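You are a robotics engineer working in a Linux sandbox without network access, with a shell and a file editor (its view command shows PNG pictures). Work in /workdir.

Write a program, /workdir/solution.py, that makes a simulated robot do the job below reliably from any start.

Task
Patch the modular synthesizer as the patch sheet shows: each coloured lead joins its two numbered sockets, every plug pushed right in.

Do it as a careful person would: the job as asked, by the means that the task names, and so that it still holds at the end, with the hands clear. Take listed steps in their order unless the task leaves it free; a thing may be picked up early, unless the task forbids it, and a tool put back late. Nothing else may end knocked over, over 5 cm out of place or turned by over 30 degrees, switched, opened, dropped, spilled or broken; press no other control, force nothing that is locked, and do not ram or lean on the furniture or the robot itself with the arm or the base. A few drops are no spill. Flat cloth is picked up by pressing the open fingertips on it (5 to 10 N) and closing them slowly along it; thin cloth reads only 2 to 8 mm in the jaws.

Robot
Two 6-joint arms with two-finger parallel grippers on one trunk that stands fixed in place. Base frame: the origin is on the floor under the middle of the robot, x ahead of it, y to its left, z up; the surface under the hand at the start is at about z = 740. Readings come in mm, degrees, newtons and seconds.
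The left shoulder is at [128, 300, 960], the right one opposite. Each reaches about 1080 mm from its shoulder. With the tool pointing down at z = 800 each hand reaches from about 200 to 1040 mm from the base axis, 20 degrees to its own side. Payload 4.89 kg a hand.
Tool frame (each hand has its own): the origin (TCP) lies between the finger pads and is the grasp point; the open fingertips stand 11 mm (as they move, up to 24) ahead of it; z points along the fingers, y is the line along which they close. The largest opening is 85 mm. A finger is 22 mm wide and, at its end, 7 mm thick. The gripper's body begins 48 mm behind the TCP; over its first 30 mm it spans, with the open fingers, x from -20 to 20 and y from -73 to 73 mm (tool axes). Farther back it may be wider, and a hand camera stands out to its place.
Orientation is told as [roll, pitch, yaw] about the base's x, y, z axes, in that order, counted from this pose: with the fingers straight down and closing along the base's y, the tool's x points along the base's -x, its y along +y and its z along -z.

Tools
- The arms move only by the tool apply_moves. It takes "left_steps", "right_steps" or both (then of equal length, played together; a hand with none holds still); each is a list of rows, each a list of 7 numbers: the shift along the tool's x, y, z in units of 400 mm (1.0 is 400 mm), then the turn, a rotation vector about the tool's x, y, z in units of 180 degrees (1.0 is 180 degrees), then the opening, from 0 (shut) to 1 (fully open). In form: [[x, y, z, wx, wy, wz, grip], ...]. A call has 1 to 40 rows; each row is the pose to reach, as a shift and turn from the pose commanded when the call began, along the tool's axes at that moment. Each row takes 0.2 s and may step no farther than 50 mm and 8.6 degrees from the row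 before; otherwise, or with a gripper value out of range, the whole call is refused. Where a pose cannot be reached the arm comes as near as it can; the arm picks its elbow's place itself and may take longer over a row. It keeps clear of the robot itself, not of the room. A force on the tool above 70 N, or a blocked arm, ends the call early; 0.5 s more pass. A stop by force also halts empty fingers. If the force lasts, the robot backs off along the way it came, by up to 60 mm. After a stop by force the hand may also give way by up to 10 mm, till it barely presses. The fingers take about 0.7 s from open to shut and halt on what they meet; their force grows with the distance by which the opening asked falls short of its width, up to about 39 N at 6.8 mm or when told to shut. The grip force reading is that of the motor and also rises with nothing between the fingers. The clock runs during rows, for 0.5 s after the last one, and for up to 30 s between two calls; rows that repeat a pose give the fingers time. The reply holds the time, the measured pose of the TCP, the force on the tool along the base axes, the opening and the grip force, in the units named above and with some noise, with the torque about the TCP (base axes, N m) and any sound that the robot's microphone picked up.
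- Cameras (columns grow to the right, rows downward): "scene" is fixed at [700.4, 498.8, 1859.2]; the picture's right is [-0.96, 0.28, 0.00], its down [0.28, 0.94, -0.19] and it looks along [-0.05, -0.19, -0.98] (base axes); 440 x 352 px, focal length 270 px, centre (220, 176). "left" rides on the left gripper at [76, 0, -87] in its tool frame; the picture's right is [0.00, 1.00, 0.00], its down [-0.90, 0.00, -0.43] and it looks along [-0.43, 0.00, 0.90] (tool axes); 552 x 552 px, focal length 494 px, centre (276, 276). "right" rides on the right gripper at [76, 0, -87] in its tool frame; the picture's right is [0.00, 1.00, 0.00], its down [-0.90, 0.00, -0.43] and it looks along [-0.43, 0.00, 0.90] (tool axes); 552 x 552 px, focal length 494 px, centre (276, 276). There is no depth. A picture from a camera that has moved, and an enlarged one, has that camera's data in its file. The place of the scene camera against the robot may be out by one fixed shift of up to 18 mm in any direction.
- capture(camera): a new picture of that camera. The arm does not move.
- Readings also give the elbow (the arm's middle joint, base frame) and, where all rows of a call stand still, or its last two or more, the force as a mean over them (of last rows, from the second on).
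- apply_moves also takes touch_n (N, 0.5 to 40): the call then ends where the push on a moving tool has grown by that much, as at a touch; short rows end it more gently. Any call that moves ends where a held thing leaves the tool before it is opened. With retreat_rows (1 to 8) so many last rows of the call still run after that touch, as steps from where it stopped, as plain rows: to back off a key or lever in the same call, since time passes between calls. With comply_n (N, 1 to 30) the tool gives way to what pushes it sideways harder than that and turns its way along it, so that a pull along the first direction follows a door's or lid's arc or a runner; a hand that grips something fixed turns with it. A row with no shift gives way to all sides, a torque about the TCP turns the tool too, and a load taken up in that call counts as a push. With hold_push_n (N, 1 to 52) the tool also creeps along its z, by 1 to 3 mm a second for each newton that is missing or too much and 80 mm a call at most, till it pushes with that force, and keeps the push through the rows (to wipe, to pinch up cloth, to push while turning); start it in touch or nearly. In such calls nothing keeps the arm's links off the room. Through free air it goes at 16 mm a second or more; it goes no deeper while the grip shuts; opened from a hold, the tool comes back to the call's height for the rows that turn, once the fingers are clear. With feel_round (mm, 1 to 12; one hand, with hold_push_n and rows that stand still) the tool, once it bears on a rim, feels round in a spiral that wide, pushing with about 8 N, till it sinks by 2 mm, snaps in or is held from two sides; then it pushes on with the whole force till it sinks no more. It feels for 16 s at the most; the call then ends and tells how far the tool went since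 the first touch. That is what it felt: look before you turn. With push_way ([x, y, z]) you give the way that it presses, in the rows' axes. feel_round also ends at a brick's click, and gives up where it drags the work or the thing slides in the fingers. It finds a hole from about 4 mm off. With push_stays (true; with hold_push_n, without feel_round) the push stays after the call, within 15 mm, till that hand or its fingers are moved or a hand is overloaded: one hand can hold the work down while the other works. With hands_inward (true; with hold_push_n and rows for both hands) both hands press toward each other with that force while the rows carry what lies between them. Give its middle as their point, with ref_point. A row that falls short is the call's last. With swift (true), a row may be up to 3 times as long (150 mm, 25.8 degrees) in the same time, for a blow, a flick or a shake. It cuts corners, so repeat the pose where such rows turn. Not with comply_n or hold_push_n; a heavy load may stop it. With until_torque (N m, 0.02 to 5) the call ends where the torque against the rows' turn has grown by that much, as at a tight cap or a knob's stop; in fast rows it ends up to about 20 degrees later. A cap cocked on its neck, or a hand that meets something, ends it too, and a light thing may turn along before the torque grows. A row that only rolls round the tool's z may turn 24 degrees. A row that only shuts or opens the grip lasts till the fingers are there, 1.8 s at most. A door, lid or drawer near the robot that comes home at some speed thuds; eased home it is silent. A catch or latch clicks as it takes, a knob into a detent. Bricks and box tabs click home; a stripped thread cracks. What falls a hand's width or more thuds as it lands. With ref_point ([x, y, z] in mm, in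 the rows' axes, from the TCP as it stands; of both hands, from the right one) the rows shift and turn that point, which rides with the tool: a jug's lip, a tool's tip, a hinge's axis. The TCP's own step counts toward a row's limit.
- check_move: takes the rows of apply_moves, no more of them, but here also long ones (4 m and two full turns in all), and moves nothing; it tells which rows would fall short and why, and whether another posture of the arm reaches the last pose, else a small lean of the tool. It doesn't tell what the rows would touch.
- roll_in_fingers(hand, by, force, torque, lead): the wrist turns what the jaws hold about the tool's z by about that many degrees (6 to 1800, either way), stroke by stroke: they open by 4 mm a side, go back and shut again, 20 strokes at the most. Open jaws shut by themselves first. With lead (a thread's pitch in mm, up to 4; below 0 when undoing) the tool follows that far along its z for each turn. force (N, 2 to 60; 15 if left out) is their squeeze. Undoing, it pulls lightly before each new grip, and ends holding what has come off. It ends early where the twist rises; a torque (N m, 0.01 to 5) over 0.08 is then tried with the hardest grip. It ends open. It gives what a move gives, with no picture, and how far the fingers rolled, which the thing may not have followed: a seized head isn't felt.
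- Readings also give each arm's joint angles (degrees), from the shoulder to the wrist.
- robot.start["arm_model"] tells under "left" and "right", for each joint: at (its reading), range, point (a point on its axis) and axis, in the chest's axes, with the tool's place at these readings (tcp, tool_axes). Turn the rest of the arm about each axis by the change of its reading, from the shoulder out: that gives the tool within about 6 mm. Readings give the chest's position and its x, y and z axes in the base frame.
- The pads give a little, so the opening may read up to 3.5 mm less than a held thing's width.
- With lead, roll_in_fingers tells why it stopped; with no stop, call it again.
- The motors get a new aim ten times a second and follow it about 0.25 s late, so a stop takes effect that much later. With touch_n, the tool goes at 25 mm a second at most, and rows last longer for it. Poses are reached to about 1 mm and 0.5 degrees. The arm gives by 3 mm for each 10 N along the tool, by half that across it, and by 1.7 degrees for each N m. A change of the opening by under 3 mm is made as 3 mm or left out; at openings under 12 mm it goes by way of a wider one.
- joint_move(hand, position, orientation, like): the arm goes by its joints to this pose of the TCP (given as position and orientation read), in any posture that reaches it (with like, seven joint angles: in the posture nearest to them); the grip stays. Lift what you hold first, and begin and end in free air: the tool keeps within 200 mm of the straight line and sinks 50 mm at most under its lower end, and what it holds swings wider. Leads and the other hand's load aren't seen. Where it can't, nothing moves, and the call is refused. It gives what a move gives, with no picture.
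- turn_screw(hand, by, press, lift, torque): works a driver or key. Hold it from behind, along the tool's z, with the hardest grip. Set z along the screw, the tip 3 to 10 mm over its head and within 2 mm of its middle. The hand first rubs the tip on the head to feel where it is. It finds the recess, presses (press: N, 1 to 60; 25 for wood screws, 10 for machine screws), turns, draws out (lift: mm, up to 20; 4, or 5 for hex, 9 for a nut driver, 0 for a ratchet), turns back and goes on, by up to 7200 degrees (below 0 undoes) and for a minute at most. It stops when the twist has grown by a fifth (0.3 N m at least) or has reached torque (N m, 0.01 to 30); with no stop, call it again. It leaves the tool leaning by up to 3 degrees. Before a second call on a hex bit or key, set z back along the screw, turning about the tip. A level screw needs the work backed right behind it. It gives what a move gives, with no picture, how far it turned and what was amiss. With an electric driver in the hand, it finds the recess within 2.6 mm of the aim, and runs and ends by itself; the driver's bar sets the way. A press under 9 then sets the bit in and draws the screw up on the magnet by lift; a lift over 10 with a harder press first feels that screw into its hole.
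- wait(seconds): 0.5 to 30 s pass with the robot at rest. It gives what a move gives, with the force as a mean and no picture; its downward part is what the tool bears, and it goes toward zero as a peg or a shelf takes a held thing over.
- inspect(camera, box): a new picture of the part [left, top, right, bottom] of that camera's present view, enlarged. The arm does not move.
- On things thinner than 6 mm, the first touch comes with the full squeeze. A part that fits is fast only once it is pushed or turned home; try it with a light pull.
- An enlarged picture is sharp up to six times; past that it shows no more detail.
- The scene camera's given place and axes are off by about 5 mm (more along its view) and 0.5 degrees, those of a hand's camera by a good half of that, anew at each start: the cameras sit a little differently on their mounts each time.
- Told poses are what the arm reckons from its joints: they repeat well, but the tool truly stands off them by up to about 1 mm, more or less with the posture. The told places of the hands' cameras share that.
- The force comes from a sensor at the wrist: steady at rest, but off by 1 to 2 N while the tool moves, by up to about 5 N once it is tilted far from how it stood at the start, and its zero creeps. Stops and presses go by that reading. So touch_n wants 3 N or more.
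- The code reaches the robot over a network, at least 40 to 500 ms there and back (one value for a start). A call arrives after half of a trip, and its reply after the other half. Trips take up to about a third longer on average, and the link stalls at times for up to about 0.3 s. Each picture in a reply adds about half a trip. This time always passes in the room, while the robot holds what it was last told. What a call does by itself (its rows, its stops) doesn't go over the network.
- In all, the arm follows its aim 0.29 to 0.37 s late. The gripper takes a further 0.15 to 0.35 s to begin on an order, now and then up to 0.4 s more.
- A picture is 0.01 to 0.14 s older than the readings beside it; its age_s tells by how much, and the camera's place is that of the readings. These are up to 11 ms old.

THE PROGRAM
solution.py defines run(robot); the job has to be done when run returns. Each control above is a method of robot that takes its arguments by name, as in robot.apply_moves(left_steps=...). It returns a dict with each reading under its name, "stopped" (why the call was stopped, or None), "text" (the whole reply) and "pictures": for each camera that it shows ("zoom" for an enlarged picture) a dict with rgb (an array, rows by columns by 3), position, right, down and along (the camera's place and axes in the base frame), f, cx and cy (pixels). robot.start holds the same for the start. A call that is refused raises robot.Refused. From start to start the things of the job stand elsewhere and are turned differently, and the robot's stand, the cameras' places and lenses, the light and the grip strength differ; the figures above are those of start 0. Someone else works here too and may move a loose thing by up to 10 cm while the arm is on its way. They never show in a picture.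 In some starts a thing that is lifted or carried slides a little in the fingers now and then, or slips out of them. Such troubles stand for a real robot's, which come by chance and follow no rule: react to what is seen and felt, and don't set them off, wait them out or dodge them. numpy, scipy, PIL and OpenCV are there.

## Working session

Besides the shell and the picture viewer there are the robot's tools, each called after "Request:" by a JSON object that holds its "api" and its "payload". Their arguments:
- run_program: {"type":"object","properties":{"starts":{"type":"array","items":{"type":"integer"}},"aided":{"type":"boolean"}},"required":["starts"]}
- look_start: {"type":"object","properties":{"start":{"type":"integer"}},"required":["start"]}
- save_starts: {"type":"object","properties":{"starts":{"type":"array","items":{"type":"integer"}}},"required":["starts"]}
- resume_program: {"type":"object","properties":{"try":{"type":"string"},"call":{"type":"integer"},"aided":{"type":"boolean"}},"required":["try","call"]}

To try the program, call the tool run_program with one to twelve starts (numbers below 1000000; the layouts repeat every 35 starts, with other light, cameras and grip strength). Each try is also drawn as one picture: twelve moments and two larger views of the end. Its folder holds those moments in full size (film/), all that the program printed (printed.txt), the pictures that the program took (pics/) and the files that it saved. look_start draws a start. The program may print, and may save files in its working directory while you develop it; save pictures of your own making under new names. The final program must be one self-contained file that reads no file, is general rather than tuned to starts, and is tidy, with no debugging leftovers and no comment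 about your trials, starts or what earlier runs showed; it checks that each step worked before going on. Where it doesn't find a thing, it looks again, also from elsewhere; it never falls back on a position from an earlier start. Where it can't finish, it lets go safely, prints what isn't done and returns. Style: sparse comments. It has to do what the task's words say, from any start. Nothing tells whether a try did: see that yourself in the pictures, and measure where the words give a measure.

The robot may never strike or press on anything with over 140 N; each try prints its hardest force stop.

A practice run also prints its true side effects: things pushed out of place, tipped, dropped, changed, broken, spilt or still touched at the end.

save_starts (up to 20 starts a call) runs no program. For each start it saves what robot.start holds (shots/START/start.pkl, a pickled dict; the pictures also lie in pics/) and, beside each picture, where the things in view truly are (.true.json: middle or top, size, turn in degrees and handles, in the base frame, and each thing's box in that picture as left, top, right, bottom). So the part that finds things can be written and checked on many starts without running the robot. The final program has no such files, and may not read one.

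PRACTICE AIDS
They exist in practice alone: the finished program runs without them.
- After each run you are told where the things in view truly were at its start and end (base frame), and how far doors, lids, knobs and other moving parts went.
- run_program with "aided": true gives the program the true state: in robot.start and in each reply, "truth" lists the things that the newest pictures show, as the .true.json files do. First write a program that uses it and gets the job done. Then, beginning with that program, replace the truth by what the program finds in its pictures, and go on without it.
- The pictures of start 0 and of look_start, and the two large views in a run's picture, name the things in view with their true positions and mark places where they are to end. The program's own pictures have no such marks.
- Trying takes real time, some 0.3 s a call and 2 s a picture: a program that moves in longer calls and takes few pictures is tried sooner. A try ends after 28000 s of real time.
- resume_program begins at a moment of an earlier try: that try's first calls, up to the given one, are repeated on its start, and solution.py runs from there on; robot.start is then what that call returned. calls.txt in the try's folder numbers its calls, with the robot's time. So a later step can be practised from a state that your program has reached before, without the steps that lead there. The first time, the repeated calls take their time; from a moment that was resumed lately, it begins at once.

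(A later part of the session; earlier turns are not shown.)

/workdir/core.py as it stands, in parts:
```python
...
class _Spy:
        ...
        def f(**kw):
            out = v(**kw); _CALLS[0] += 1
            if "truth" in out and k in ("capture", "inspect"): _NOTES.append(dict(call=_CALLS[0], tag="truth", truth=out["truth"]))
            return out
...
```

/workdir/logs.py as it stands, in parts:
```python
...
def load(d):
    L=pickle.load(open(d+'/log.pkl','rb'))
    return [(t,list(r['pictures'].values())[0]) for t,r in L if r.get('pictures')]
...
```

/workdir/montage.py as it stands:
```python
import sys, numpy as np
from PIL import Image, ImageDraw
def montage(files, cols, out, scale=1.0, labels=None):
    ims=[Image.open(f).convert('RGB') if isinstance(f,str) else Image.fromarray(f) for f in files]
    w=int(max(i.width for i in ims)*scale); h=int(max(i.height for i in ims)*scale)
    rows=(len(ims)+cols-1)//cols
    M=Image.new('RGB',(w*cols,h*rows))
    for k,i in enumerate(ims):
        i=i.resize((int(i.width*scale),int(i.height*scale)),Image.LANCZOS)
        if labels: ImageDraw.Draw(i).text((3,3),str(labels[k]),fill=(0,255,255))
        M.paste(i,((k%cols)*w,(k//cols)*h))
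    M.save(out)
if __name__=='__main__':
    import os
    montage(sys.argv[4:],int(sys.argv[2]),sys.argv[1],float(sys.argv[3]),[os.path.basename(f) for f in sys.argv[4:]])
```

View /workdir/view/m.png

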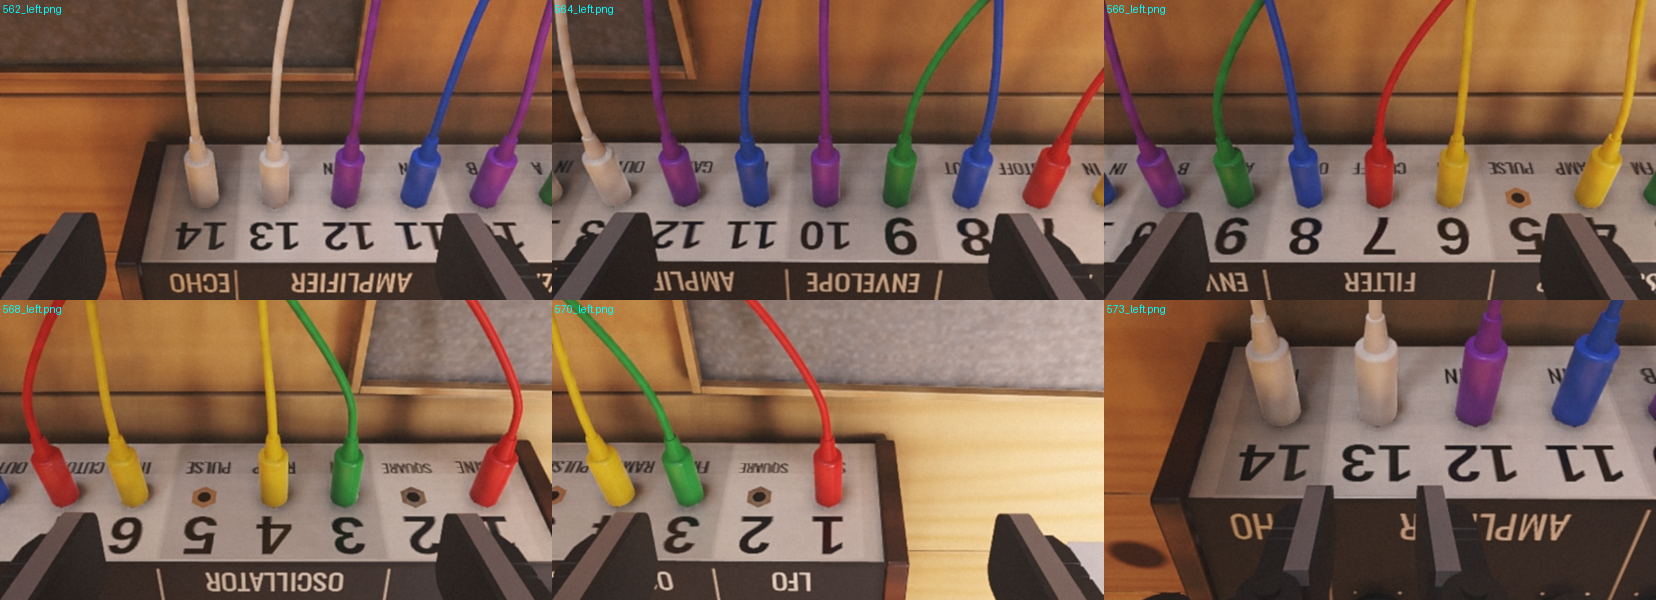

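Request:
{"api": "run_program", "payload": {"starts": [112,113,114,115,116,117,118,119,120,121,122,123]}}

```text
start 112: the program ran to its end; ended at 991 s after 569 calls; force stops 0; side effects: none; picture: runs/022_start112/film.png
truly, at the start (base frame, mm): blue synthesizer lead middle [513.0, 283.0, 749.0]; blue synthesizer plug middle [621.0, 206.0, 753.0], turned -135.0 degrees; blue synthesizer plug middle [592.0, 177.0, 753.0], turned -135.0 degrees; red synthesizer lead middle [926.0, 701.0, 749.0]; red synthesizer plug middle [1035.0, 627.0, 753.0], turned -133.0 degrees; red synthesizer plug middle [1007.0, 597.0, 753.0], turned -133.0 degrees; purple synthesizer lead middle [456.0, 225.0, 749.0]; purple synthesizer plug middle [563.0, 148.0, 753.0], turned -135.0 degrees; purple synthesizer plug middle [534.0, 119.0, 753.0], turned -135.0 degrees; green synthesizer lead middle [870.0, 642.0, 749.0]; green synthesizer plug middle [979.0, 567.0, 753.0], turned -133.0 degrees; green synthesizer plug middle [951.0, 537.0, 753.0], turned -133.0 degrees; white synthesizer lead middle [398.0, 166.0, 749.0]; white synthesizer plug middle [505.0, 89.0, 753.0], turned -135.0 degrees; white synthesizer plug middle [477.0, 60.0, 753.0], turned -135.0 degrees; yellow synthesizer lead middle [813.0, 582.0, 749.0]
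truly, at the end (base frame, mm): blue synthesizer lead middle [667.0, 319.0, 765.0]; blue synthesizer plug middle [794.0, 268.0, 788.0], turned -135.0 degrees; blue synthesizer plug middle [714.0, 187.0, 788.0], turned -135.0 degrees; red synthesizer lead middle [820.0, 455.0, 768.0]; red synthesizer plug middle [982.0, 456.0, 788.0], turned -135.0 degrees; red synthesizer plug middle [821.0, 295.0, 788.0], turned -135.0 degrees; purple synthesizer lead middle [626.0, 280.0, 765.0]; purple synthesizer plug middle [741.0, 214.0, 788.0], turned -135.0 degrees; purple synthesizer plug middle [687.0, 160.0, 788.0], turned -135.0 degrees; green synthesizer lead middle [766.0, 402.0, 768.0]; green synthesizer plug middle [929.0, 402.0, 788.0], turned -135.0 degrees; green synthesizer plug middle [768.0, 241.0, 788.0], turned -135.0 degrees; white synthesizer lead middle [559.0, 214.0, 768.0]; white synthesizer plug middle [660.0, 134.0, 788.0], turned -135.0 degrees; white synthesizer plug middle [633.0, 107.0, 788.0], turned -135.0 degrees; yellow synthesizer lead middle [783.0, 436.0, 763.0]
All plugs are home.

start 113: the program ran to its end; ended at 1041 s after 531 calls; force stops 0; side effects: none; picture: runs/022_start113/film.png
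truly, at the start (base frame, mm): blue synthesizer lead middle [467.0, 249.0, 749.0]; blue synthesizer plug middle [577.0, 175.0, 753.0], turned -133.0 degrees; blue synthesizer plug middle [549.0, 145.0, 753.0], turned -133.0 degrees; red synthesizer lead middle [899.0, 659.0, 749.0]; red synthesizer plug middle [1006.0, 581.0, 753.0], turned -135.0 degrees; red synthesizer plug middle [977.0, 552.0, 753.0], turned -135.0 degrees; purple synthesizer lead middle [411.0, 189.0, 749.0]; purple synthesizer plug middle [520.0, 115.0, 753.0], turned -133.0 degrees; purple synthesizer plug middle [493.0, 85.0, 753.0], turned -133.0 degrees; green synthesizer lead middle [841.0, 601.0, 749.0]; green synthesizer plug middle [948.0, 523.0, 753.0], turned -135.0 degrees; green synthesizer plug middle [919.0, 495.0, 753.0], turned -135.0 degrees; white synthesizer lead middle [355.0, 130.0, 749.0]; white synthesizer plug middle [464.0, 55.0, 753.0], turned -133.0 degrees; white synthesizer plug middle [436.0, 25.0, 753.0], turned -133.0 degrees; yellow synthesizer lead middle [783.0, 543.0, 749.0]
truly, at the end (base frame, mm): blue synthesizer lead middle [631.0, 283.0, 765.0]; blue synthesizer plug middle [759.0, 233.0, 788.0], turned -135.0 degrees; blue synthesizer plug middle [678.0, 152.0, 788.0], turned -135.0 degrees; red synthesizer lead middle [785.0, 420.0, 769.0]; red synthesizer plug middle [947.0, 421.0, 788.0], turned -135.0 degrees; red synthesizer plug middle [786.0, 260.0, 788.0], turned -135.0 degrees; purple synthesizer lead middle [590.0, 244.0, 765.0]; purple synthesizer plug middle [705.0, 179.0, 788.0], turned -135.0 degrees; purple synthesizer plug middle [652.0, 125.0, 788.0], turned -135.0 degrees; green synthesizer lead middle [731.0, 367.0, 768.0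]; green synthesizer plug middle [893.0, 367.0, 788.0], turned -135.0 degrees; green synthesizer plug middle [732.0, 206.0, 788.0], turned -135.0 degrees; white synthesizer lead middle [525.0, 179.0, 768.0]; white synthesizer plug middle [625.0, 98.0, 788.0], turned -135.0 degrees; white synthesizer plug middle [598.0, 71.0, 788.0], turned -135.0 degrees; yellow synthesizer lead middle [748.0, 401.0, 763.0]
All plugs are home.

start 114: the program ran to its end; ended at 1110 s after 529 calls; force stops 0; side effects: none; picture: runs/022_start114/film.png
truly, at the start (base frame, mm): blue synthesizer lead middle [514.0, 198.0, 749.0]; blue synthesizer plug middle [619.0, 117.0, 753.0], turned -137.0 degrees; blue synthesizer plug middle [589.0, 89.0, 753.0], turned -137.0 degrees; red synthesizer lead middle [924.0, 648.0, 749.0]; red synthesizer plug middle [1034.0, 573.0, 753.0], turned -133.0 degrees; red synthesizer plug middle [1006.0, 544.0, 753.0], turned -133.0 degrees; purple synthesizer lead middle [455.0, 142.0, 749.0]; purple synthesizer plug middle [559.0, 61.0, 753.0], turned -137.0 degrees; purple synthesizer plug middle [529.0, 33.0, 753.0], turned -137.0 degrees; green synthesizer lead middle [868.0, 588.0, 749.0]; green synthesizer plug middle [978.0, 513.0, 753.0], turned -133.0 degrees; green synthesizer plug middle [950.0, 484.0, 753.0], turned -133.0 degrees; white synthesizer lead middle [395.0, 86.0, 749.0]; white synthesizer plug middle [499.0, 5.0, 753.0], turned -137.0 degrees; white synthesizer plug middle [470.0, -23.0, 753.0], turned -137.0 degrees; yellow synthesizer lead middle [812.0, 528.0, 749.0]
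truly, at the end (base frame, mm): blue synthesizer lead middle [667.0, 248.0, 765.0]; blue synthesizer plug middle [794.0, 197.0, 788.0], turned -135.0 degrees; blue synthesizer plug middle [714.0, 117.0, 788.0], turned -135.0 degrees; red synthesizer lead middle [820.0, 384.0, 768.0]; red synthesizer plug middle [982.0, 385.0, 788.0], turned -135.0 degrees; red synthesizer plug middle [821.0, 224.0, 788.0], turned -135.0 degrees; purple synthesizer lead middle [625.0, 208.0, 765.0]; purple synthesizer plug middle [741.0, 143.0, 788.0], turned -135.0 degrees; purple synthesizer plug middle [687.0, 90.0, 788.0], turned -135.0 degrees; green synthesizer lead middle [767.0, 331.0, 768.0]; green synthesizer plug middle [929.0, 331.0, 788.0], turned -135.0 degrees; green synthesizer plug middle [768.0, 170.0, 788.0], turned -135.0 degrees; white synthesizer lead middle [559.0, 143.0, 768.0]; white synthesizer plug middle [660.0, 63.0, 788.0], turned -135.0 degrees; white synthesizer plug middle [633.0, 36.0, 788.0], turned -135.0 degrees; yellow synthesizer lead middle [784.0, 366.0, 763.0]
All plugs are home.

start 115: the program ran to its end; ended at 956 s after 541 calls; force stops 0; side effects: none; picture: runs/022_start115/film.png
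truly, at the start (base frame, mm): blue synthesizer lead middle [472.0, 297.0, 749.0]; blue synthesizer plug middle [577.0, 218.0, 753.0], turned -136.0 degrees; blue synthesizer plug middle [548.0, 189.0, 753.0], turned -136.0 degrees; red synthesizer lead middle [899.0, 730.0, 749.0]; red synthesizer plug middle [1006.0, 652.0, 753.0], turned -135.0 degrees; red synthesizer plug middle [977.0, 623.0, 753.0], turned -135.0 degrees; purple synthesizer lead middle [413.0, 240.0, 749.0]; purple synthesizer plug middle [518.0, 160.0, 753.0], turned -136.0 degrees; purple synthesizer plug middle [489.0, 132.0, 753.0], turned -136.0 degrees; green synthesizer lead middle [841.0, 672.0, 749.0]; green synthesizer plug middle [948.0, 594.0, 753.0], turned -135.0 degrees; green synthesizer plug middle [919.0, 565.0, 753.0], turned -135.0 degrees; white synthesizer lead middle [354.0, 183.0, 749.0]; white synthesizer plug middle [459.0, 103.0, 753.0], turned -136.0 degrees; white synthesizer plug middle [430.0, 75.0, 753.0], turned -136.0 degrees; yellow synthesizer lead middle [783.0, 614.0, 749.0]
truly, at the end (base frame, mm): blue synthesizer lead middle [631.0, 354.0, 765.0]; blue synthesizer plug middle [759.0, 303.0, 788.0], turned -135.0 degrees; blue synthesizer plug middle [678.0, 223.0, 788.0], turned -135.0 degrees; red synthesizer lead middle [785.0, 490.0, 769.0]; red synthesizer plug middle [947.0, 491.0, 788.0], turned -135.0 degrees; red synthesizer plug middle [786.0, 330.0, 788.0], turned -135.0 degrees; purple synthesizer lead middle [590.0, 314.0, 765.0]; purple synthesizer plug middle [705.0, 250.0, 788.0], turned -135.0 degrees; purple synthesizer plug middle [652.0, 196.0, 788.0], turned -135.0 degrees; green synthesizer lead middle [731.0, 437.0, 768.0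]; green synthesizer plug middle [893.0, 437.0, 788.0], turned -135.0 degrees; green synthesizer plug middle [732.0, 276.0, 788.0], turned -135.0 degrees; white synthesizer lead middle [525.0, 250.0, 767.0]; white synthesizer plug middle [625.0, 169.0, 788.0], turned -135.0 degrees; white synthesizer plug middle [598.0, 142.0, 788.0], turned -135.0 degrees; yellow synthesizer lead middle [748.0, 472.0, 763.0]
All plugs are home.

start 116: the program ran to its end; ended at 965 s after 536 calls; force stops 0; side effects: none; picture: runs/022_start116/film.png
truly, at the start (base frame, mm): blue synthesizer lead middle [462.0, 311.0, 749.0]; blue synthesizer plug middle [571.0, 237.0, 753.0], turned -133.0 degrees; blue synthesizer plug middle [543.0, 207.0, 753.0], turned -133.0 degrees; red synthesizer lead middle [895.0, 758.0, 749.0]; red synthesizer plug middle [1001.0, 680.0, 753.0], turned -135.0 degrees; red synthesizer plug middle [972.0, 651.0, 753.0], turned -135.0 degrees; purple synthesizer lead middle [406.0, 252.0, 749.0]; purple synthesizer plug middle [515.0, 177.0, 753.0], turned -133.0 degrees; purple synthesizer plug middle [487.0, 147.0, 753.0], turned -133.0 degrees; green synthesizer lead middle [836.0, 701.0, 749.0]; green synthesizer plug middle [942.0, 622.0, 753.0], turned -135.0 degrees; green synthesizer plug middle [913.0, 593.0, 753.0], turned -135.0 degrees; white synthesizer lead middle [350.0, 192.0, 749.0]; white synthesizer plug middle [458.0, 117.0, 753.0], turned -133.0 degrees; white synthesizer plug middle [431.0, 88.0, 753.0], turned -133.0 degrees; yellow synthesizer lead middle [778.0, 643.0, 749.0]
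truly, at the end (base frame, mm): blue synthesizer lead middle [631.0, 354.0, 766.0]; blue synthesizer plug middle [759.0, 303.0, 788.0], turned -135.0 degrees; blue synthesizer plug middle [678.0, 223.0, 788.0], turned -135.0 degrees; red synthesizer lead middle [785.0, 491.0, 768.0]; red synthesizer plug middle [947.0, 491.0, 788.0], turned -135.0 degrees; red synthesizer plug middle [786.0, 330.0, 788.0], turned -135.0 degrees; purple synthesizer lead middle [589.0, 314.0, 765.0]; purple synthesizer plug middle [705.0, 250.0, 788.0], turned -135.0 degrees; purple synthesizer plug middle [652.0, 196.0, 788.0], turned -135.0 degrees; green synthesizer lead middle [731.0, 437.0, 769.0]; green synthesizer plug middle [893.0, 438.0, 788.0], turned -135.0 degrees; green synthesizer plug middle [732.0, 276.0, 788.0], turned -135.0 degrees; white synthesizer lead middle [524.0, 249.0, 768.0]; white synthesizer plug middle [625.0, 169.0, 788.0], turned -135.0 degrees; white synthesizer plug middle [598.0, 142.0, 788.0], turned -135.0 degrees; yellow synthesizer lead middle [748.0, 472.0, 763.0]
All plugs are home.

start 117: the program ran to its end; ended at 1153 s after 517 calls; force stops 0; side effects: none; picture: runs/022_start117/film.png
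truly, at the start (base frame, mm): blue synthesizer lead middle [464.0, 231.0, 749.0]; blue synthesizer plug middle [574.0, 157.0, 753.0], turned -133.0 degrees; blue synthesizer plug middle [546.0, 127.0, 753.0], turned -133.0 degrees; red synthesizer lead middle [899.0, 659.0, 749.0]; red synthesizer plug middle [1006.0, 581.0, 753.0], turned -135.0 degrees; red synthesizer plug middle [977.0, 552.0, 753.0], turned -135.0 degrees; purple synthesizer lead middle [409.0, 171.0, 749.0]; purple synthesizer plug middle [518.0, 97.0, 753.0], turned -133.0 degrees; purple synthesizer plug middle [491.0, 67.0, 753.0], turned -133.0 degrees; green synthesizer lead middle [841.0, 601.0, 749.0]; green synthesizer plug middle [948.0, 523.0, 753.0], turned -135.0 degrees; green synthesizer plug middle [919.0, 495.0, 753.0], turned -135.0 degrees; white synthesizer lead middle [353.0, 111.0, 749.0]; white synthesizer plug middle [462.0, 37.0, 753.0], turned -133.0 degrees; white synthesizer plug middle [435.0, 7.0, 753.0], turned -133.0 degrees; yellow synthesizer lead middle [783.0, 543.0, 749.0]
truly, at the end (base frame, mm): blue synthesizer lead middle [631.0, 283.0, 765.0]; blue synthesizer plug middle [759.0, 233.0, 788.0], turned -135.0 degrees; blue synthesizer plug middle [679.0, 152.0, 788.0], turned -135.0 degrees; red synthesizer lead middle [785.0, 420.0, 769.0]; red synthesizer plug middle [947.0, 421.0, 788.0], turned -135.0 degrees; red synthesizer plug middle [786.0, 259.0, 788.0], turned -135.0 degrees; purple synthesizer lead middle [590.0, 243.0, 765.0]; purple synthesizer plug middle [705.0, 179.0, 788.0], turned -135.0 degrees; purple synthesizer plug middle [652.0, 125.0, 788.0], turned -135.0 degrees; green synthesizer lead middle [731.0, 367.0, 768.0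]; green synthesizer plug middle [893.0, 367.0, 788.0], turned -135.0 degrees; green synthesizer plug middle [732.0, 206.0, 788.0], turned -135.0 degrees; white synthesizer lead middle [525.0, 179.0, 767.0]; white synthesizer plug middle [625.0, 98.0, 788.0], turned -135.0 degrees; white synthesizer plug middle [598.0, 71.0, 788.0], turned -135.0 degrees; yellow synthesizer lead middle [748.0, 401.0, 763.0]
All plugs are home.

start 118: the program ran to its end; ended at 982 s after 533 calls; force stops 0; side effects: none; picture: runs/022_start118/film.png
truly, at the start (base frame, mm): blue synthesizer lead middle [456.0, 305.0, 749.0]; blue synthesizer plug middle [564.0, 229.0, 753.0], turned -134.0 degrees; blue synthesizer plug middle [535.0, 200.0, 753.0], turned -134.0 degrees; red synthesizer lead middle [906.0, 751.0, 749.0]; red synthesizer plug middle [1011.0, 670.0, 753.0], turned -137.0 degrees; red synthesizer plug middle [981.0, 642.0, 753.0], turned -137.0 degrees; purple synthesizer lead middle [399.0, 247.0, 749.0]; purple synthesizer plug middle [506.0, 170.0, 753.0], turned -134.0 degrees; purple synthesizer plug middle [478.0, 141.0, 753.0], turned -134.0 degrees; green synthesizer lead middle [847.0, 695.0, 749.0]; green synthesizer plug middle [951.0, 614.0, 753.0], turned -137.0 degrees; green synthesizer plug middle [921.0, 586.0, 753.0], turned -137.0 degrees; white synthesizer lead middle [342.0, 188.0, 749.0]; white synthesizer plug middle [449.0, 112.0, 753.0], turned -134.0 degrees; white synthesizer plug middle [420.0, 83.0, 753.0], turned -134.0 degrees; yellow synthesizer lead middle [787.0, 639.0, 749.0]
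truly, at the end (base frame, mm): blue synthesizer lead middle [631.0, 354.0, 765.0]; blue synthesizer plug middle [759.0, 303.0, 788.0], turned -135.0 degrees; blue synthesizer plug middle [678.0, 223.0, 788.0], turned -135.0 degrees; red synthesizer lead middle [785.0, 490.0, 768.0]; red synthesizer plug middle [947.0, 491.0, 788.0], turned -135.0 degrees; red synthesizer plug middle [786.0, 330.0, 788.0], turned -135.0 degrees; purple synthesizer lead middle [590.0, 314.0, 765.0]; purple synthesizer plug middle [705.0, 249.0, 788.0], turned -135.0 degrees; purple synthesizer plug middle [652.0, 196.0, 788.0], turned -135.0 degrees; green synthesizer lead middle [731.0, 437.0, 768.0]; green synthesizer plug middle [893.0, 438.0, 788.0], turned -135.0 degrees; green synthesizer plug middle [732.0, 276.0, 788.0], turned -135.0 degrees; white synthesizer lead middle [524.0, 249.0, 767.0]; white synthesizer plug middle [625.0, 169.0, 788.0], turned -135.0 degrees; white synthesizer plug middle [598.0, 142.0, 788.0], turned -135.0 degrees; yellow synthesizer lead middle [748.0, 471.0, 763.0]
All plugs are home.

start 119: the program ran to its end; ended at 902 s after 520 calls; force stops 0; side effects: none; picture: runs/022_start119/film.png
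truly, at the start (base frame, mm): blue synthesizer lead middle [467.0, 251.0, 749.0]; blue synthesizer plug middle [576.0, 177.0, 753.0], turned -133.0 degrees; blue synthesizer plug middle [548.0, 147.0, 753.0], turned -133.0 degrees; red synthesizer lead middle [899.0, 659.0, 749.0]; red synthesizer plug middle [1006.0, 581.0, 753.0], turned -135.0 degrees; red synthesizer plug middle [977.0, 552.0, 753.0], turned -135.0 degrees; purple synthesizer lead middle [411.0, 192.0, 749.0]; purple synthesizer plug middle [520.0, 117.0, 753.0], turned -133.0 degrees; purple synthesizer plug middle [492.0, 87.0, 753.0], turned -133.0 degrees; green synthesizer lead middle [841.0, 601.0, 749.0]; green synthesizer plug middle [948.0, 523.0, 753.0], turned -135.0 degrees; green synthesizer plug middle [919.0, 495.0, 753.0], turned -135.0 degrees; white synthesizer lead middle [355.0, 132.0, 749.0]; white synthesizer plug middle [464.0, 57.0, 753.0], turned -133.0 degrees; white synthesizer plug middle [436.0, 28.0, 753.0], turned -133.0 degrees; yellow synthesizer lead middle [783.0, 543.0, 749.0]
truly, at the end (base frame, mm): blue synthesizer lead middle [631.0, 283.0, 765.0]; blue synthesizer plug middle [759.0, 233.0, 788.0], turned -135.0 degrees; blue synthesizer plug middle [678.0, 152.0, 788.0], turned -135.0 degrees; red synthesizer lead middle [784.0, 420.0, 769.0]; red synthesizer plug middle [947.0, 421.0, 788.0], turned -135.0 degrees; red synthesizer plug middle [786.0, 259.0, 788.0], turned -135.0 degrees; purple synthesizer lead middle [590.0, 244.0, 765.0]; purple synthesizer plug middle [705.0, 179.0, 788.0], turned -135.0 degrees; purple synthesizer plug middle [652.0, 125.0, 788.0], turned -135.0 degrees; green synthesizer lead middle [731.0, 367.0, 768.0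]; green synthesizer plug middle [893.0, 367.0, 788.0], turned -135.0 degrees; green synthesizer plug middle [732.0, 206.0, 788.0], turned -135.0 degrees; white synthesizer lead middle [524.0, 179.0, 768.0]; white synthesizer plug middle [625.0, 98.0, 788.0], turned -135.0 degrees; white synthesizer plug middle [598.0, 71.0, 788.0], turned -135.0 degrees; yellow synthesizer lead middle [748.0, 401.0, 763.0]
All plugs are home.

start 120: the program ran to its end; ended at 1026 s after 562 calls; force stops 0; side effects: none; picture: runs/022_start120/film.png
truly, at the start (base frame, mm): blue synthesizer lead middle [455.0, 248.0, 749.0]; blue synthesizer plug middle [564.0, 175.0, 753.0], turned -133.0 degrees; blue synthesizer plug middle [536.0, 145.0, 753.0], turned -133.0 degrees; red synthesizer lead middle [898.0, 683.0, 749.0]; red synthesizer plug middle [1005.0, 605.0, 753.0], turned -135.0 degrees; red synthesizer plug middle [976.0, 576.0, 753.0], turned -135.0 degrees; purple synthesizer lead middle [399.0, 189.0, 749.0]; purple synthesizer plug middle [508.0, 115.0, 753.0], turned -133.0 degrees; purple synthesizer plug middle [480.0, 85.0, 753.0], turned -133.0 degrees; green synthesizer lead middle [840.0, 625.0, 749.0]; green synthesizer plug middle [947.0, 547.0, 753.0], turned -135.0 degrees; green synthesizer plug middle [918.0, 518.0, 753.0], turned -135.0 degrees; white synthesizer lead middle [343.0, 129.0, 749.0]; white synthesizer plug middle [452.0, 55.0, 753.0], turned -133.0 degrees; white synthesizer plug middle [424.0, 25.0, 753.0], turned -133.0 degrees; yellow synthesizer lead middle [782.0, 567.0, 749.0]
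truly, at the end (base frame, mm): blue synthesizer lead middle [631.0, 283.0, 765.0]; blue synthesizer plug middle [759.0, 233.0, 788.0], turned -135.0 degrees; blue synthesizer plug middle [678.0, 152.0, 788.0], turned -135.0 degrees; red synthesizer lead middle [785.0, 420.0, 768.0]; red synthesizer plug middle [947.0, 421.0, 788.0], turned -135.0 degrees; red synthesizer plug middle [786.0, 260.0, 788.0], turned -135.0 degrees; purple synthesizer lead middle [590.0, 244.0, 765.0]; purple synthesizer plug middle [705.0, 179.0, 788.0], turned -135.0 degrees; purple synthesizer plug middle [652.0, 125.0, 788.0], turned -135.0 degrees; green synthesizer lead middle [731.0, 367.0, 768.0]; green synthesizer plug middle [893.0, 367.0, 788.0], turned -135.0 degrees; green synthesizer plug middle [732.0, 206.0, 788.0], turned -135.0 degrees; white synthesizer lead middle [525.0, 179.0, 767.0]; white synthesizer plug middle [625.0, 98.0, 788.0], turned -135.0 degrees; white synthesizer plug middle [598.0, 71.0, 788.0], turned -135.0 degrees; yellow synthesizer lead middle [748.0, 401.0, 763.0]
All plugs are home.

start 121: the program ran to its end; ended at 913 s after 521 calls; force stops 0; side effects: none; picture: runs/022_start121/film.png
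truly, at the start (base frame, mm): blue synthesizer lead middle [445.0, 237.0, 749.0]; blue synthesizer plug middle [559.0, 170.0, 753.0], turned -130.0 degrees; blue synthesizer plug middle [533.0, 138.0, 753.0], turned -130.0 degrees; red synthesizer lead middle [899.0, 659.0, 749.0]; red synthesizer plug middle [1006.0, 581.0, 753.0], turned -135.0 degrees; red synthesizer plug middle [977.0, 552.0, 753.0], turned -135.0 degrees; purple synthesizer lead middle [393.0, 174.0, 749.0]; purple synthesizer plug middle [506.0, 107.0, 753.0], turned -130.0 degrees; purple synthesizer plug middle [480.0, 75.0, 753.0], turned -130.0 degrees; green synthesizer lead middle [841.0, 601.0, 749.0]; green synthesizer plug middle [948.0, 523.0, 753.0], turned -135.0 degrees; green synthesizer plug middle [919.0, 495.0, 753.0], turned -135.0 degrees; white synthesizer lead middle [341.0, 111.0, 749.0]; white synthesizer plug middle [454.0, 44.0, 753.0], turned -130.0 degrees; white synthesizer plug middle [428.0, 12.0, 753.0], turned -130.0 degrees; yellow synthesizer lead middle [783.0, 543.0, 749.0]
truly, at the end (base frame, mm): blue synthesizer lead middle [631.0, 283.0, 765.0]; blue synthesizer plug middle [759.0, 233.0, 788.0], turned -135.0 degrees; blue synthesizer plug middle [678.0, 152.0, 788.0], turned -135.0 degrees; red synthesizer lead middle [785.0, 420.0, 769.0]; red synthesizer plug middle [947.0, 421.0, 788.0], turned -135.0 degrees; red synthesizer plug middle [786.0, 259.0, 788.0], turned -135.0 degrees; purple synthesizer lead middle [590.0, 243.0, 765.0]; purple synthesizer plug middle [705.0, 179.0, 788.0], turned -135.0 degrees; purple synthesizer plug middle [651.0, 125.0, 788.0], turned -135.0 degrees; green synthesizer lead middle [731.0, 367.0, 768.0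]; green synthesizer plug middle [893.0, 367.0, 788.0], turned -135.0 degrees; green synthesizer plug middle [732.0, 206.0, 788.0], turned -135.0 degrees; white synthesizer lead middle [525.0, 179.0, 768.0]; white synthesizer plug middle [625.0, 98.0, 788.0], turned -135.0 degrees; white synthesizer plug middle [598.0, 71.0, 788.0], turned -135.0 degrees; yellow synthesizer lead middle [748.0, 401.0, 763.0]
All plugs are home.

start 122: the program ran to its end; ended at 910 s after 521 calls; force stops 0; side effects: none; picture: runs/022_start122/film.png
truly, at the start (base frame, mm): blue synthesizer lead middle [477.0, 230.0, 749.0]; blue synthesizer plug middle [583.0, 152.0, 753.0], turned -135.0 degrees; blue synthesizer plug middle [554.0, 123.0, 753.0], turned -135.0 degrees; red synthesizer lead middle [899.0, 659.0, 749.0]; red synthesizer plug middle [1006.0, 581.0, 753.0], turned -135.0 degrees; red synthesizer plug middle [977.0, 552.0, 753.0], turned -135.0 degrees; purple synthesizer lead middle [418.0, 172.0, 749.0]; purple synthesizer plug middle [525.0, 94.0, 753.0], turned -135.0 degrees; purple synthesizer plug middle [496.0, 65.0, 753.0], turned -135.0 degrees; green synthesizer lead middle [841.0, 601.0, 749.0]; green synthesizer plug middle [948.0, 523.0, 753.0], turned -135.0 degrees; green synthesizer plug middle [919.0, 495.0, 753.0], turned -135.0 degrees; white synthesizer lead middle [360.0, 114.0, 749.0]; white synthesizer plug middle [466.0, 36.0, 753.0], turned -135.0 degrees; white synthesizer plug middle [437.0, 7.0, 753.0], turned -135.0 degrees; yellow synthesizer lead middle [783.0, 543.0, 749.0]
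truly, at the end (base frame, mm): blue synthesizer plug middle [759.0, 233.0, 788.0], turned -135.0 degrees; blue synthesizer plug middle [678.0, 152.0, 788.0], turned -135.0 degrees; red synthesizer lead middle [785.0, 420.0, 769.0]; red synthesizer plug middle [947.0, 421.0, 788.0], turned -135.0 degrees; red synthesizer plug middle [786.0, 260.0, 788.0], turned -135.0 degrees; purple synthesizer lead middle [590.0, 244.0, 765.0]; purple synthesizer plug middle [705.0, 179.0, 788.0], turned -135.0 degrees; purple synthesizer plug middle [652.0, 125.0, 788.0], turned -135.0 degrees; green synthesizer lead middle [731.0, 367.0, 768.0]; green synthesizer plug middle [893.0, 367.0, 788.0], turned -135.0 degrees; green synthesizer plug middle [732.0, 206.0, 788.0], turned -135.0 degrees; white synthesizer lead middle [524.0, 179.0, 768.0]; white synthesizer plug middle [625.0, 98.0, 788.0], turned -135.0 degrees; white synthesizer plug middle [598.0, 71.0, 788.0], turned -135.0 degrees; yellow synthesizer lead middle [748.0, 401.0, 763.0]; yellow synthesizer plug middle [866.0, 340.0, 788.0], turned -135.0 degrees
All plugs are home.

start 123: the program ran to its end; ended at 977 s after 535 calls; force stops 0; side effects: none; picture: runs/022_start123/film.png
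truly, at the start (base frame, mm): blue synthesizer lead middle [458.0, 246.0, 749.0]; blue synthesizer plug middle [566.0, 170.0, 753.0], turned -134.0 degrees; blue synthesizer plug middle [538.0, 140.0, 753.0], turned -134.0 degrees; red synthesizer lead middle [901.0, 675.0, 749.0]; red synthesizer plug middle [1005.0, 594.0, 753.0], turned -136.0 degrees; red synthesizer plug middle [976.0, 566.0, 753.0], turned -136.0 degrees; purple synthesizer lead middle [401.0, 187.0, 749.0]; purple synthesizer plug middle [509.0, 111.0, 753.0], turned -134.0 degrees; purple synthesizer plug middle [481.0, 82.0, 753.0], turned -134.0 degrees; green synthesizer lead middle [841.0, 618.0, 749.0]; green synthesizer plug middle [946.0, 538.0, 753.0], turned -136.0 degrees; green synthesizer plug middle [916.0, 510.0, 753.0], turned -136.0 degrees; white synthesizer lead middle [344.0, 128.0, 749.0]; white synthesizer plug middle [452.0, 52.0, 753.0], turned -134.0 degrees; white synthesizer plug middle [424.0, 22.0, 753.0], turned -134.0 degrees; yellow synthesizer lead middle [782.0, 562.0, 749.0]
truly, at the end (base frame, mm): blue synthesizer lead middle [631.0, 283.0, 765.0]; blue synthesizer plug middle [759.0, 233.0, 788.0], turned -135.0 degrees; blue synthesizer plug middle [678.0, 152.0, 788.0], turned -135.0 degrees; red synthesizer lead middle [785.0, 420.0, 768.0]; red synthesizer plug middle [947.0, 421.0, 788.0], turned -135.0 degrees; red synthesizer plug middle [786.0, 259.0, 788.0], turned -135.0 degrees; purple synthesizer lead middle [589.0, 243.0, 765.0]; purple synthesizer plug middle [705.0, 179.0, 788.0], turned -135.0 degrees; purple synthesizer plug middle [652.0, 125.0, 788.0], turned -135.0 degrees; green synthesizer lead middle [731.0, 367.0, 768.0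]; green synthesizer plug middle [893.0, 367.0, 788.0], turned -135.0 degrees; green synthesizer plug middle [732.0, 206.0, 788.0], turned -135.0 degrees; white synthesizer lead middle [525.0, 179.0, 768.0]; white synthesizer plug middle [625.0, 98.0, 788.0], turned -135.0 degrees; white synthesizer plug middle [598.0, 71.0, 788.0], turned -135.0 degrees; yellow synthesizer lead middle [748.0, 401.0, 763.0]
All plugs are home.
```

```bash
cd /workdir; md5sum solution.py final_021.py; python3 - <<'E'
import glob, json, numpy as np
from PIL import Image
from montage import montage
ims=[];lab=[];sheets=[];sl=[]
for s in range(100,124):
    d=glob.glob(f'runs/02[12]_start{s}')[0]
    F=sorted(glob.glob(d+'/pics/*_left.png'))[1:]
    J=[json.load(open(f[:-4]+'.json')) for f in F]
    if s==100: print(J[0])
    key=lambda j,k: np.array(j.get(k) or j.get('camera',{}).get(k))
    z=np.array([key(j,'position')[2] for j in J]); al=np.array([key(j,'along') for j in J])
    # close looks at a lying plug or at a freshly lifted one: the camera is low and the hand is away from the sockets' standoff
    print(s,len(F),'low',int((z<865).sum()), 'far', int(((z>940)&(z<975)).sum()), np.round(np.sort(z)[[0,-1]]))
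    k=[i for i in range(len(F)) if al[i][2]>-0.95 and z[i]>1100 and i>7][0]
    sheets.append(np.array(Image.open(F[k]).convert('RGB'))); sl.append(s)
    if s>=112:
        P=np.array([key(j,'position') for j in J[-8:]])
        far=int(np.argmax(P[:,0]+P[:,1]))
        ims.append(np.array(Image.open(F[-8:][far-1]).convert('RGB'))[130:430]); lab.append(s)
montage(ims,3,'view/m.png',0.85,lab)
montage([np.rot90(i,2)[:400].copy() for i in sheets],6,'view/m2.png',0.5,sl)
E
```

```text
34318edb542a67781d777ecc57d9c0a2  solution.py
34318edb542a67781d777ecc57d9c0a2  final_021.py
{'position': [392.4, 522.8, 1118.5], 'right': [0.4953, 0.8687, 0.0043], 'down': [0.5518, -0.3184, 0.7708], 'along': [0.671, -0.3794, -0.6371], 'f': 493.7, 'cx': 276.0, 'cy': 276.0, 'age_s': 0.02}
100 95 low 36 far 6 [ 845. 1131.]
101 95 low 36 far 6 [ 845. 1137.]
102 95 low 36 far 6 [ 845. 1143.]
103 95 low 36 far 6 [ 846. 1177.]
104 96 low 36 far 6 [ 846. 1113.]
105 96 low 36 far 6 [ 845. 1153.]
106 94 low 36 far 6 [ 845. 1129.]
107 95 low 36 far 6 [ 845. 1170.]
108 95 low 36 far 6 [ 845. 1127.]
109 94 low 36 far 6 [ 843. 1112.]
110 95 low 36 far 6 [ 845. 1132.]
111 95 low 36 far 6 [ 845. 1133.]
112 97 low 35 far 6 [ 846. 1146.]
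113 95 low 36 far 6 [ 846. 1145.]
114 95 low 35 far 6 [ 845. 1158.]
115 96 low 36 far 6 [ 845. 1131.]
116 95 low 36 far 6 [ 846. 1173.]
117 94 low 36 far 6 [ 845. 1126.]
118 95 low 36 far 6 [ 845. 1153.]
119 94 low 36 far 6 [ 845. 1174.]
120 97 low 36 far 6 [ 845. 1182.]
121 95 low 36 far 6 [ 845. 1132.]
122 95 low 36 far 6 [ 845. 1131.]
123 96 low 36 far 6 [ 845. 1131.]
```

View /workdir/view/m.png

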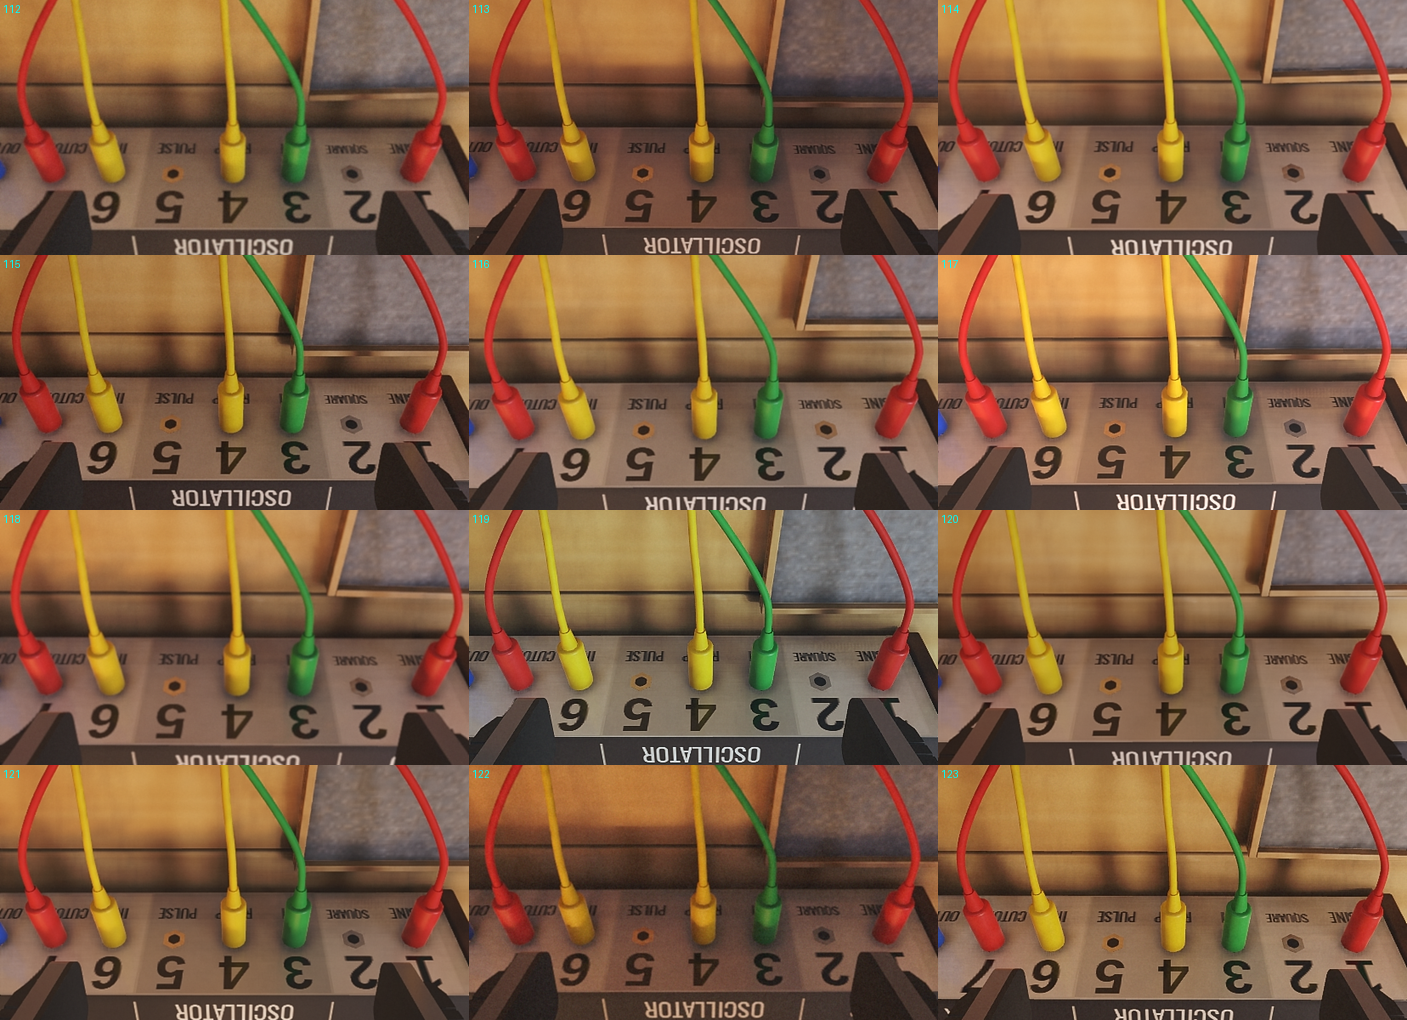

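View /workdir/view/m2.png

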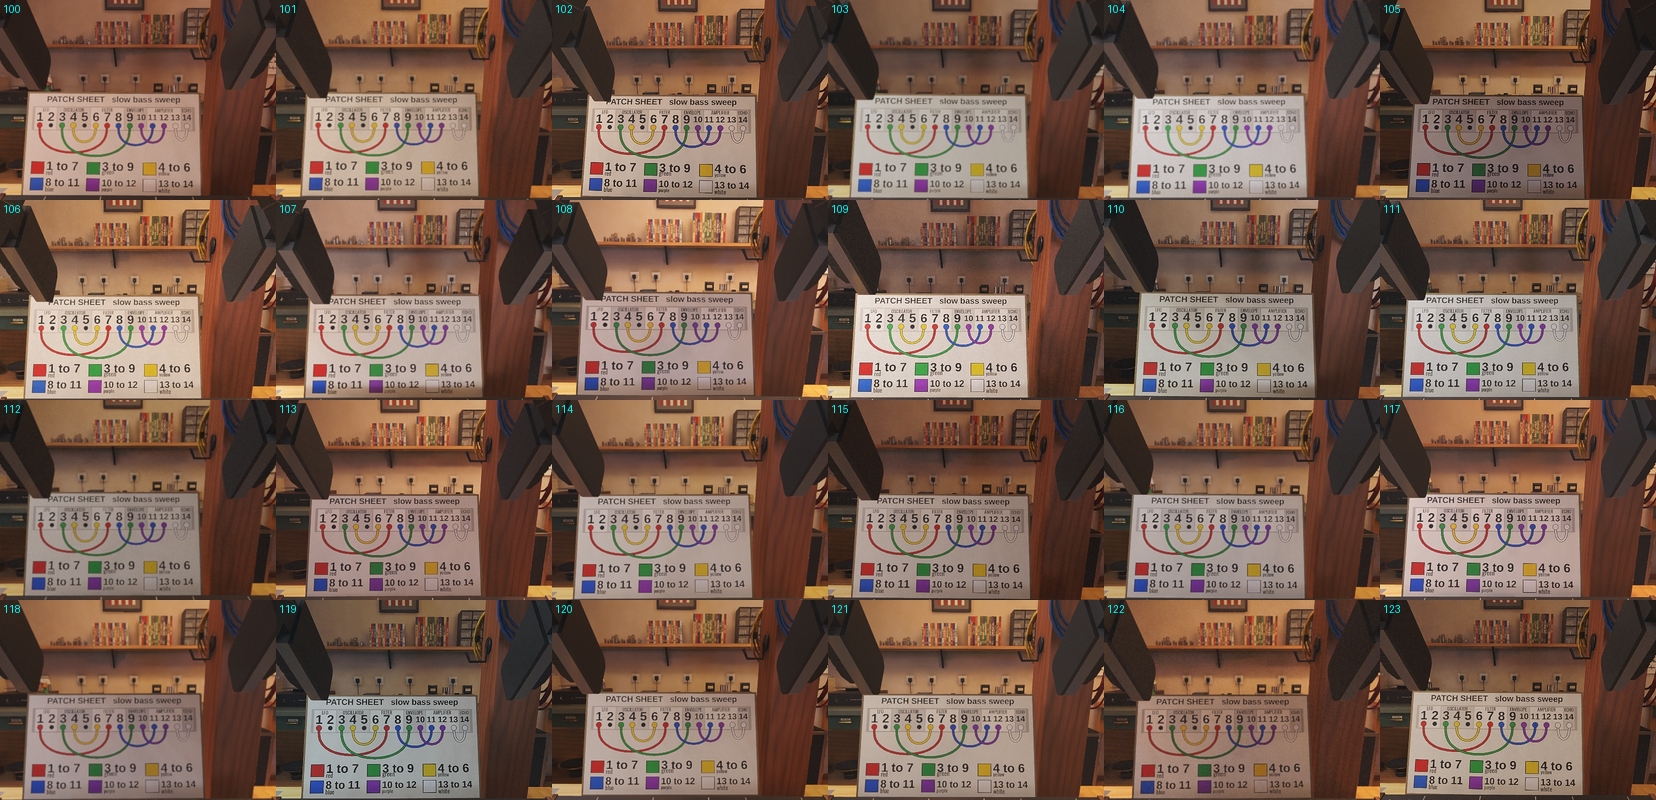

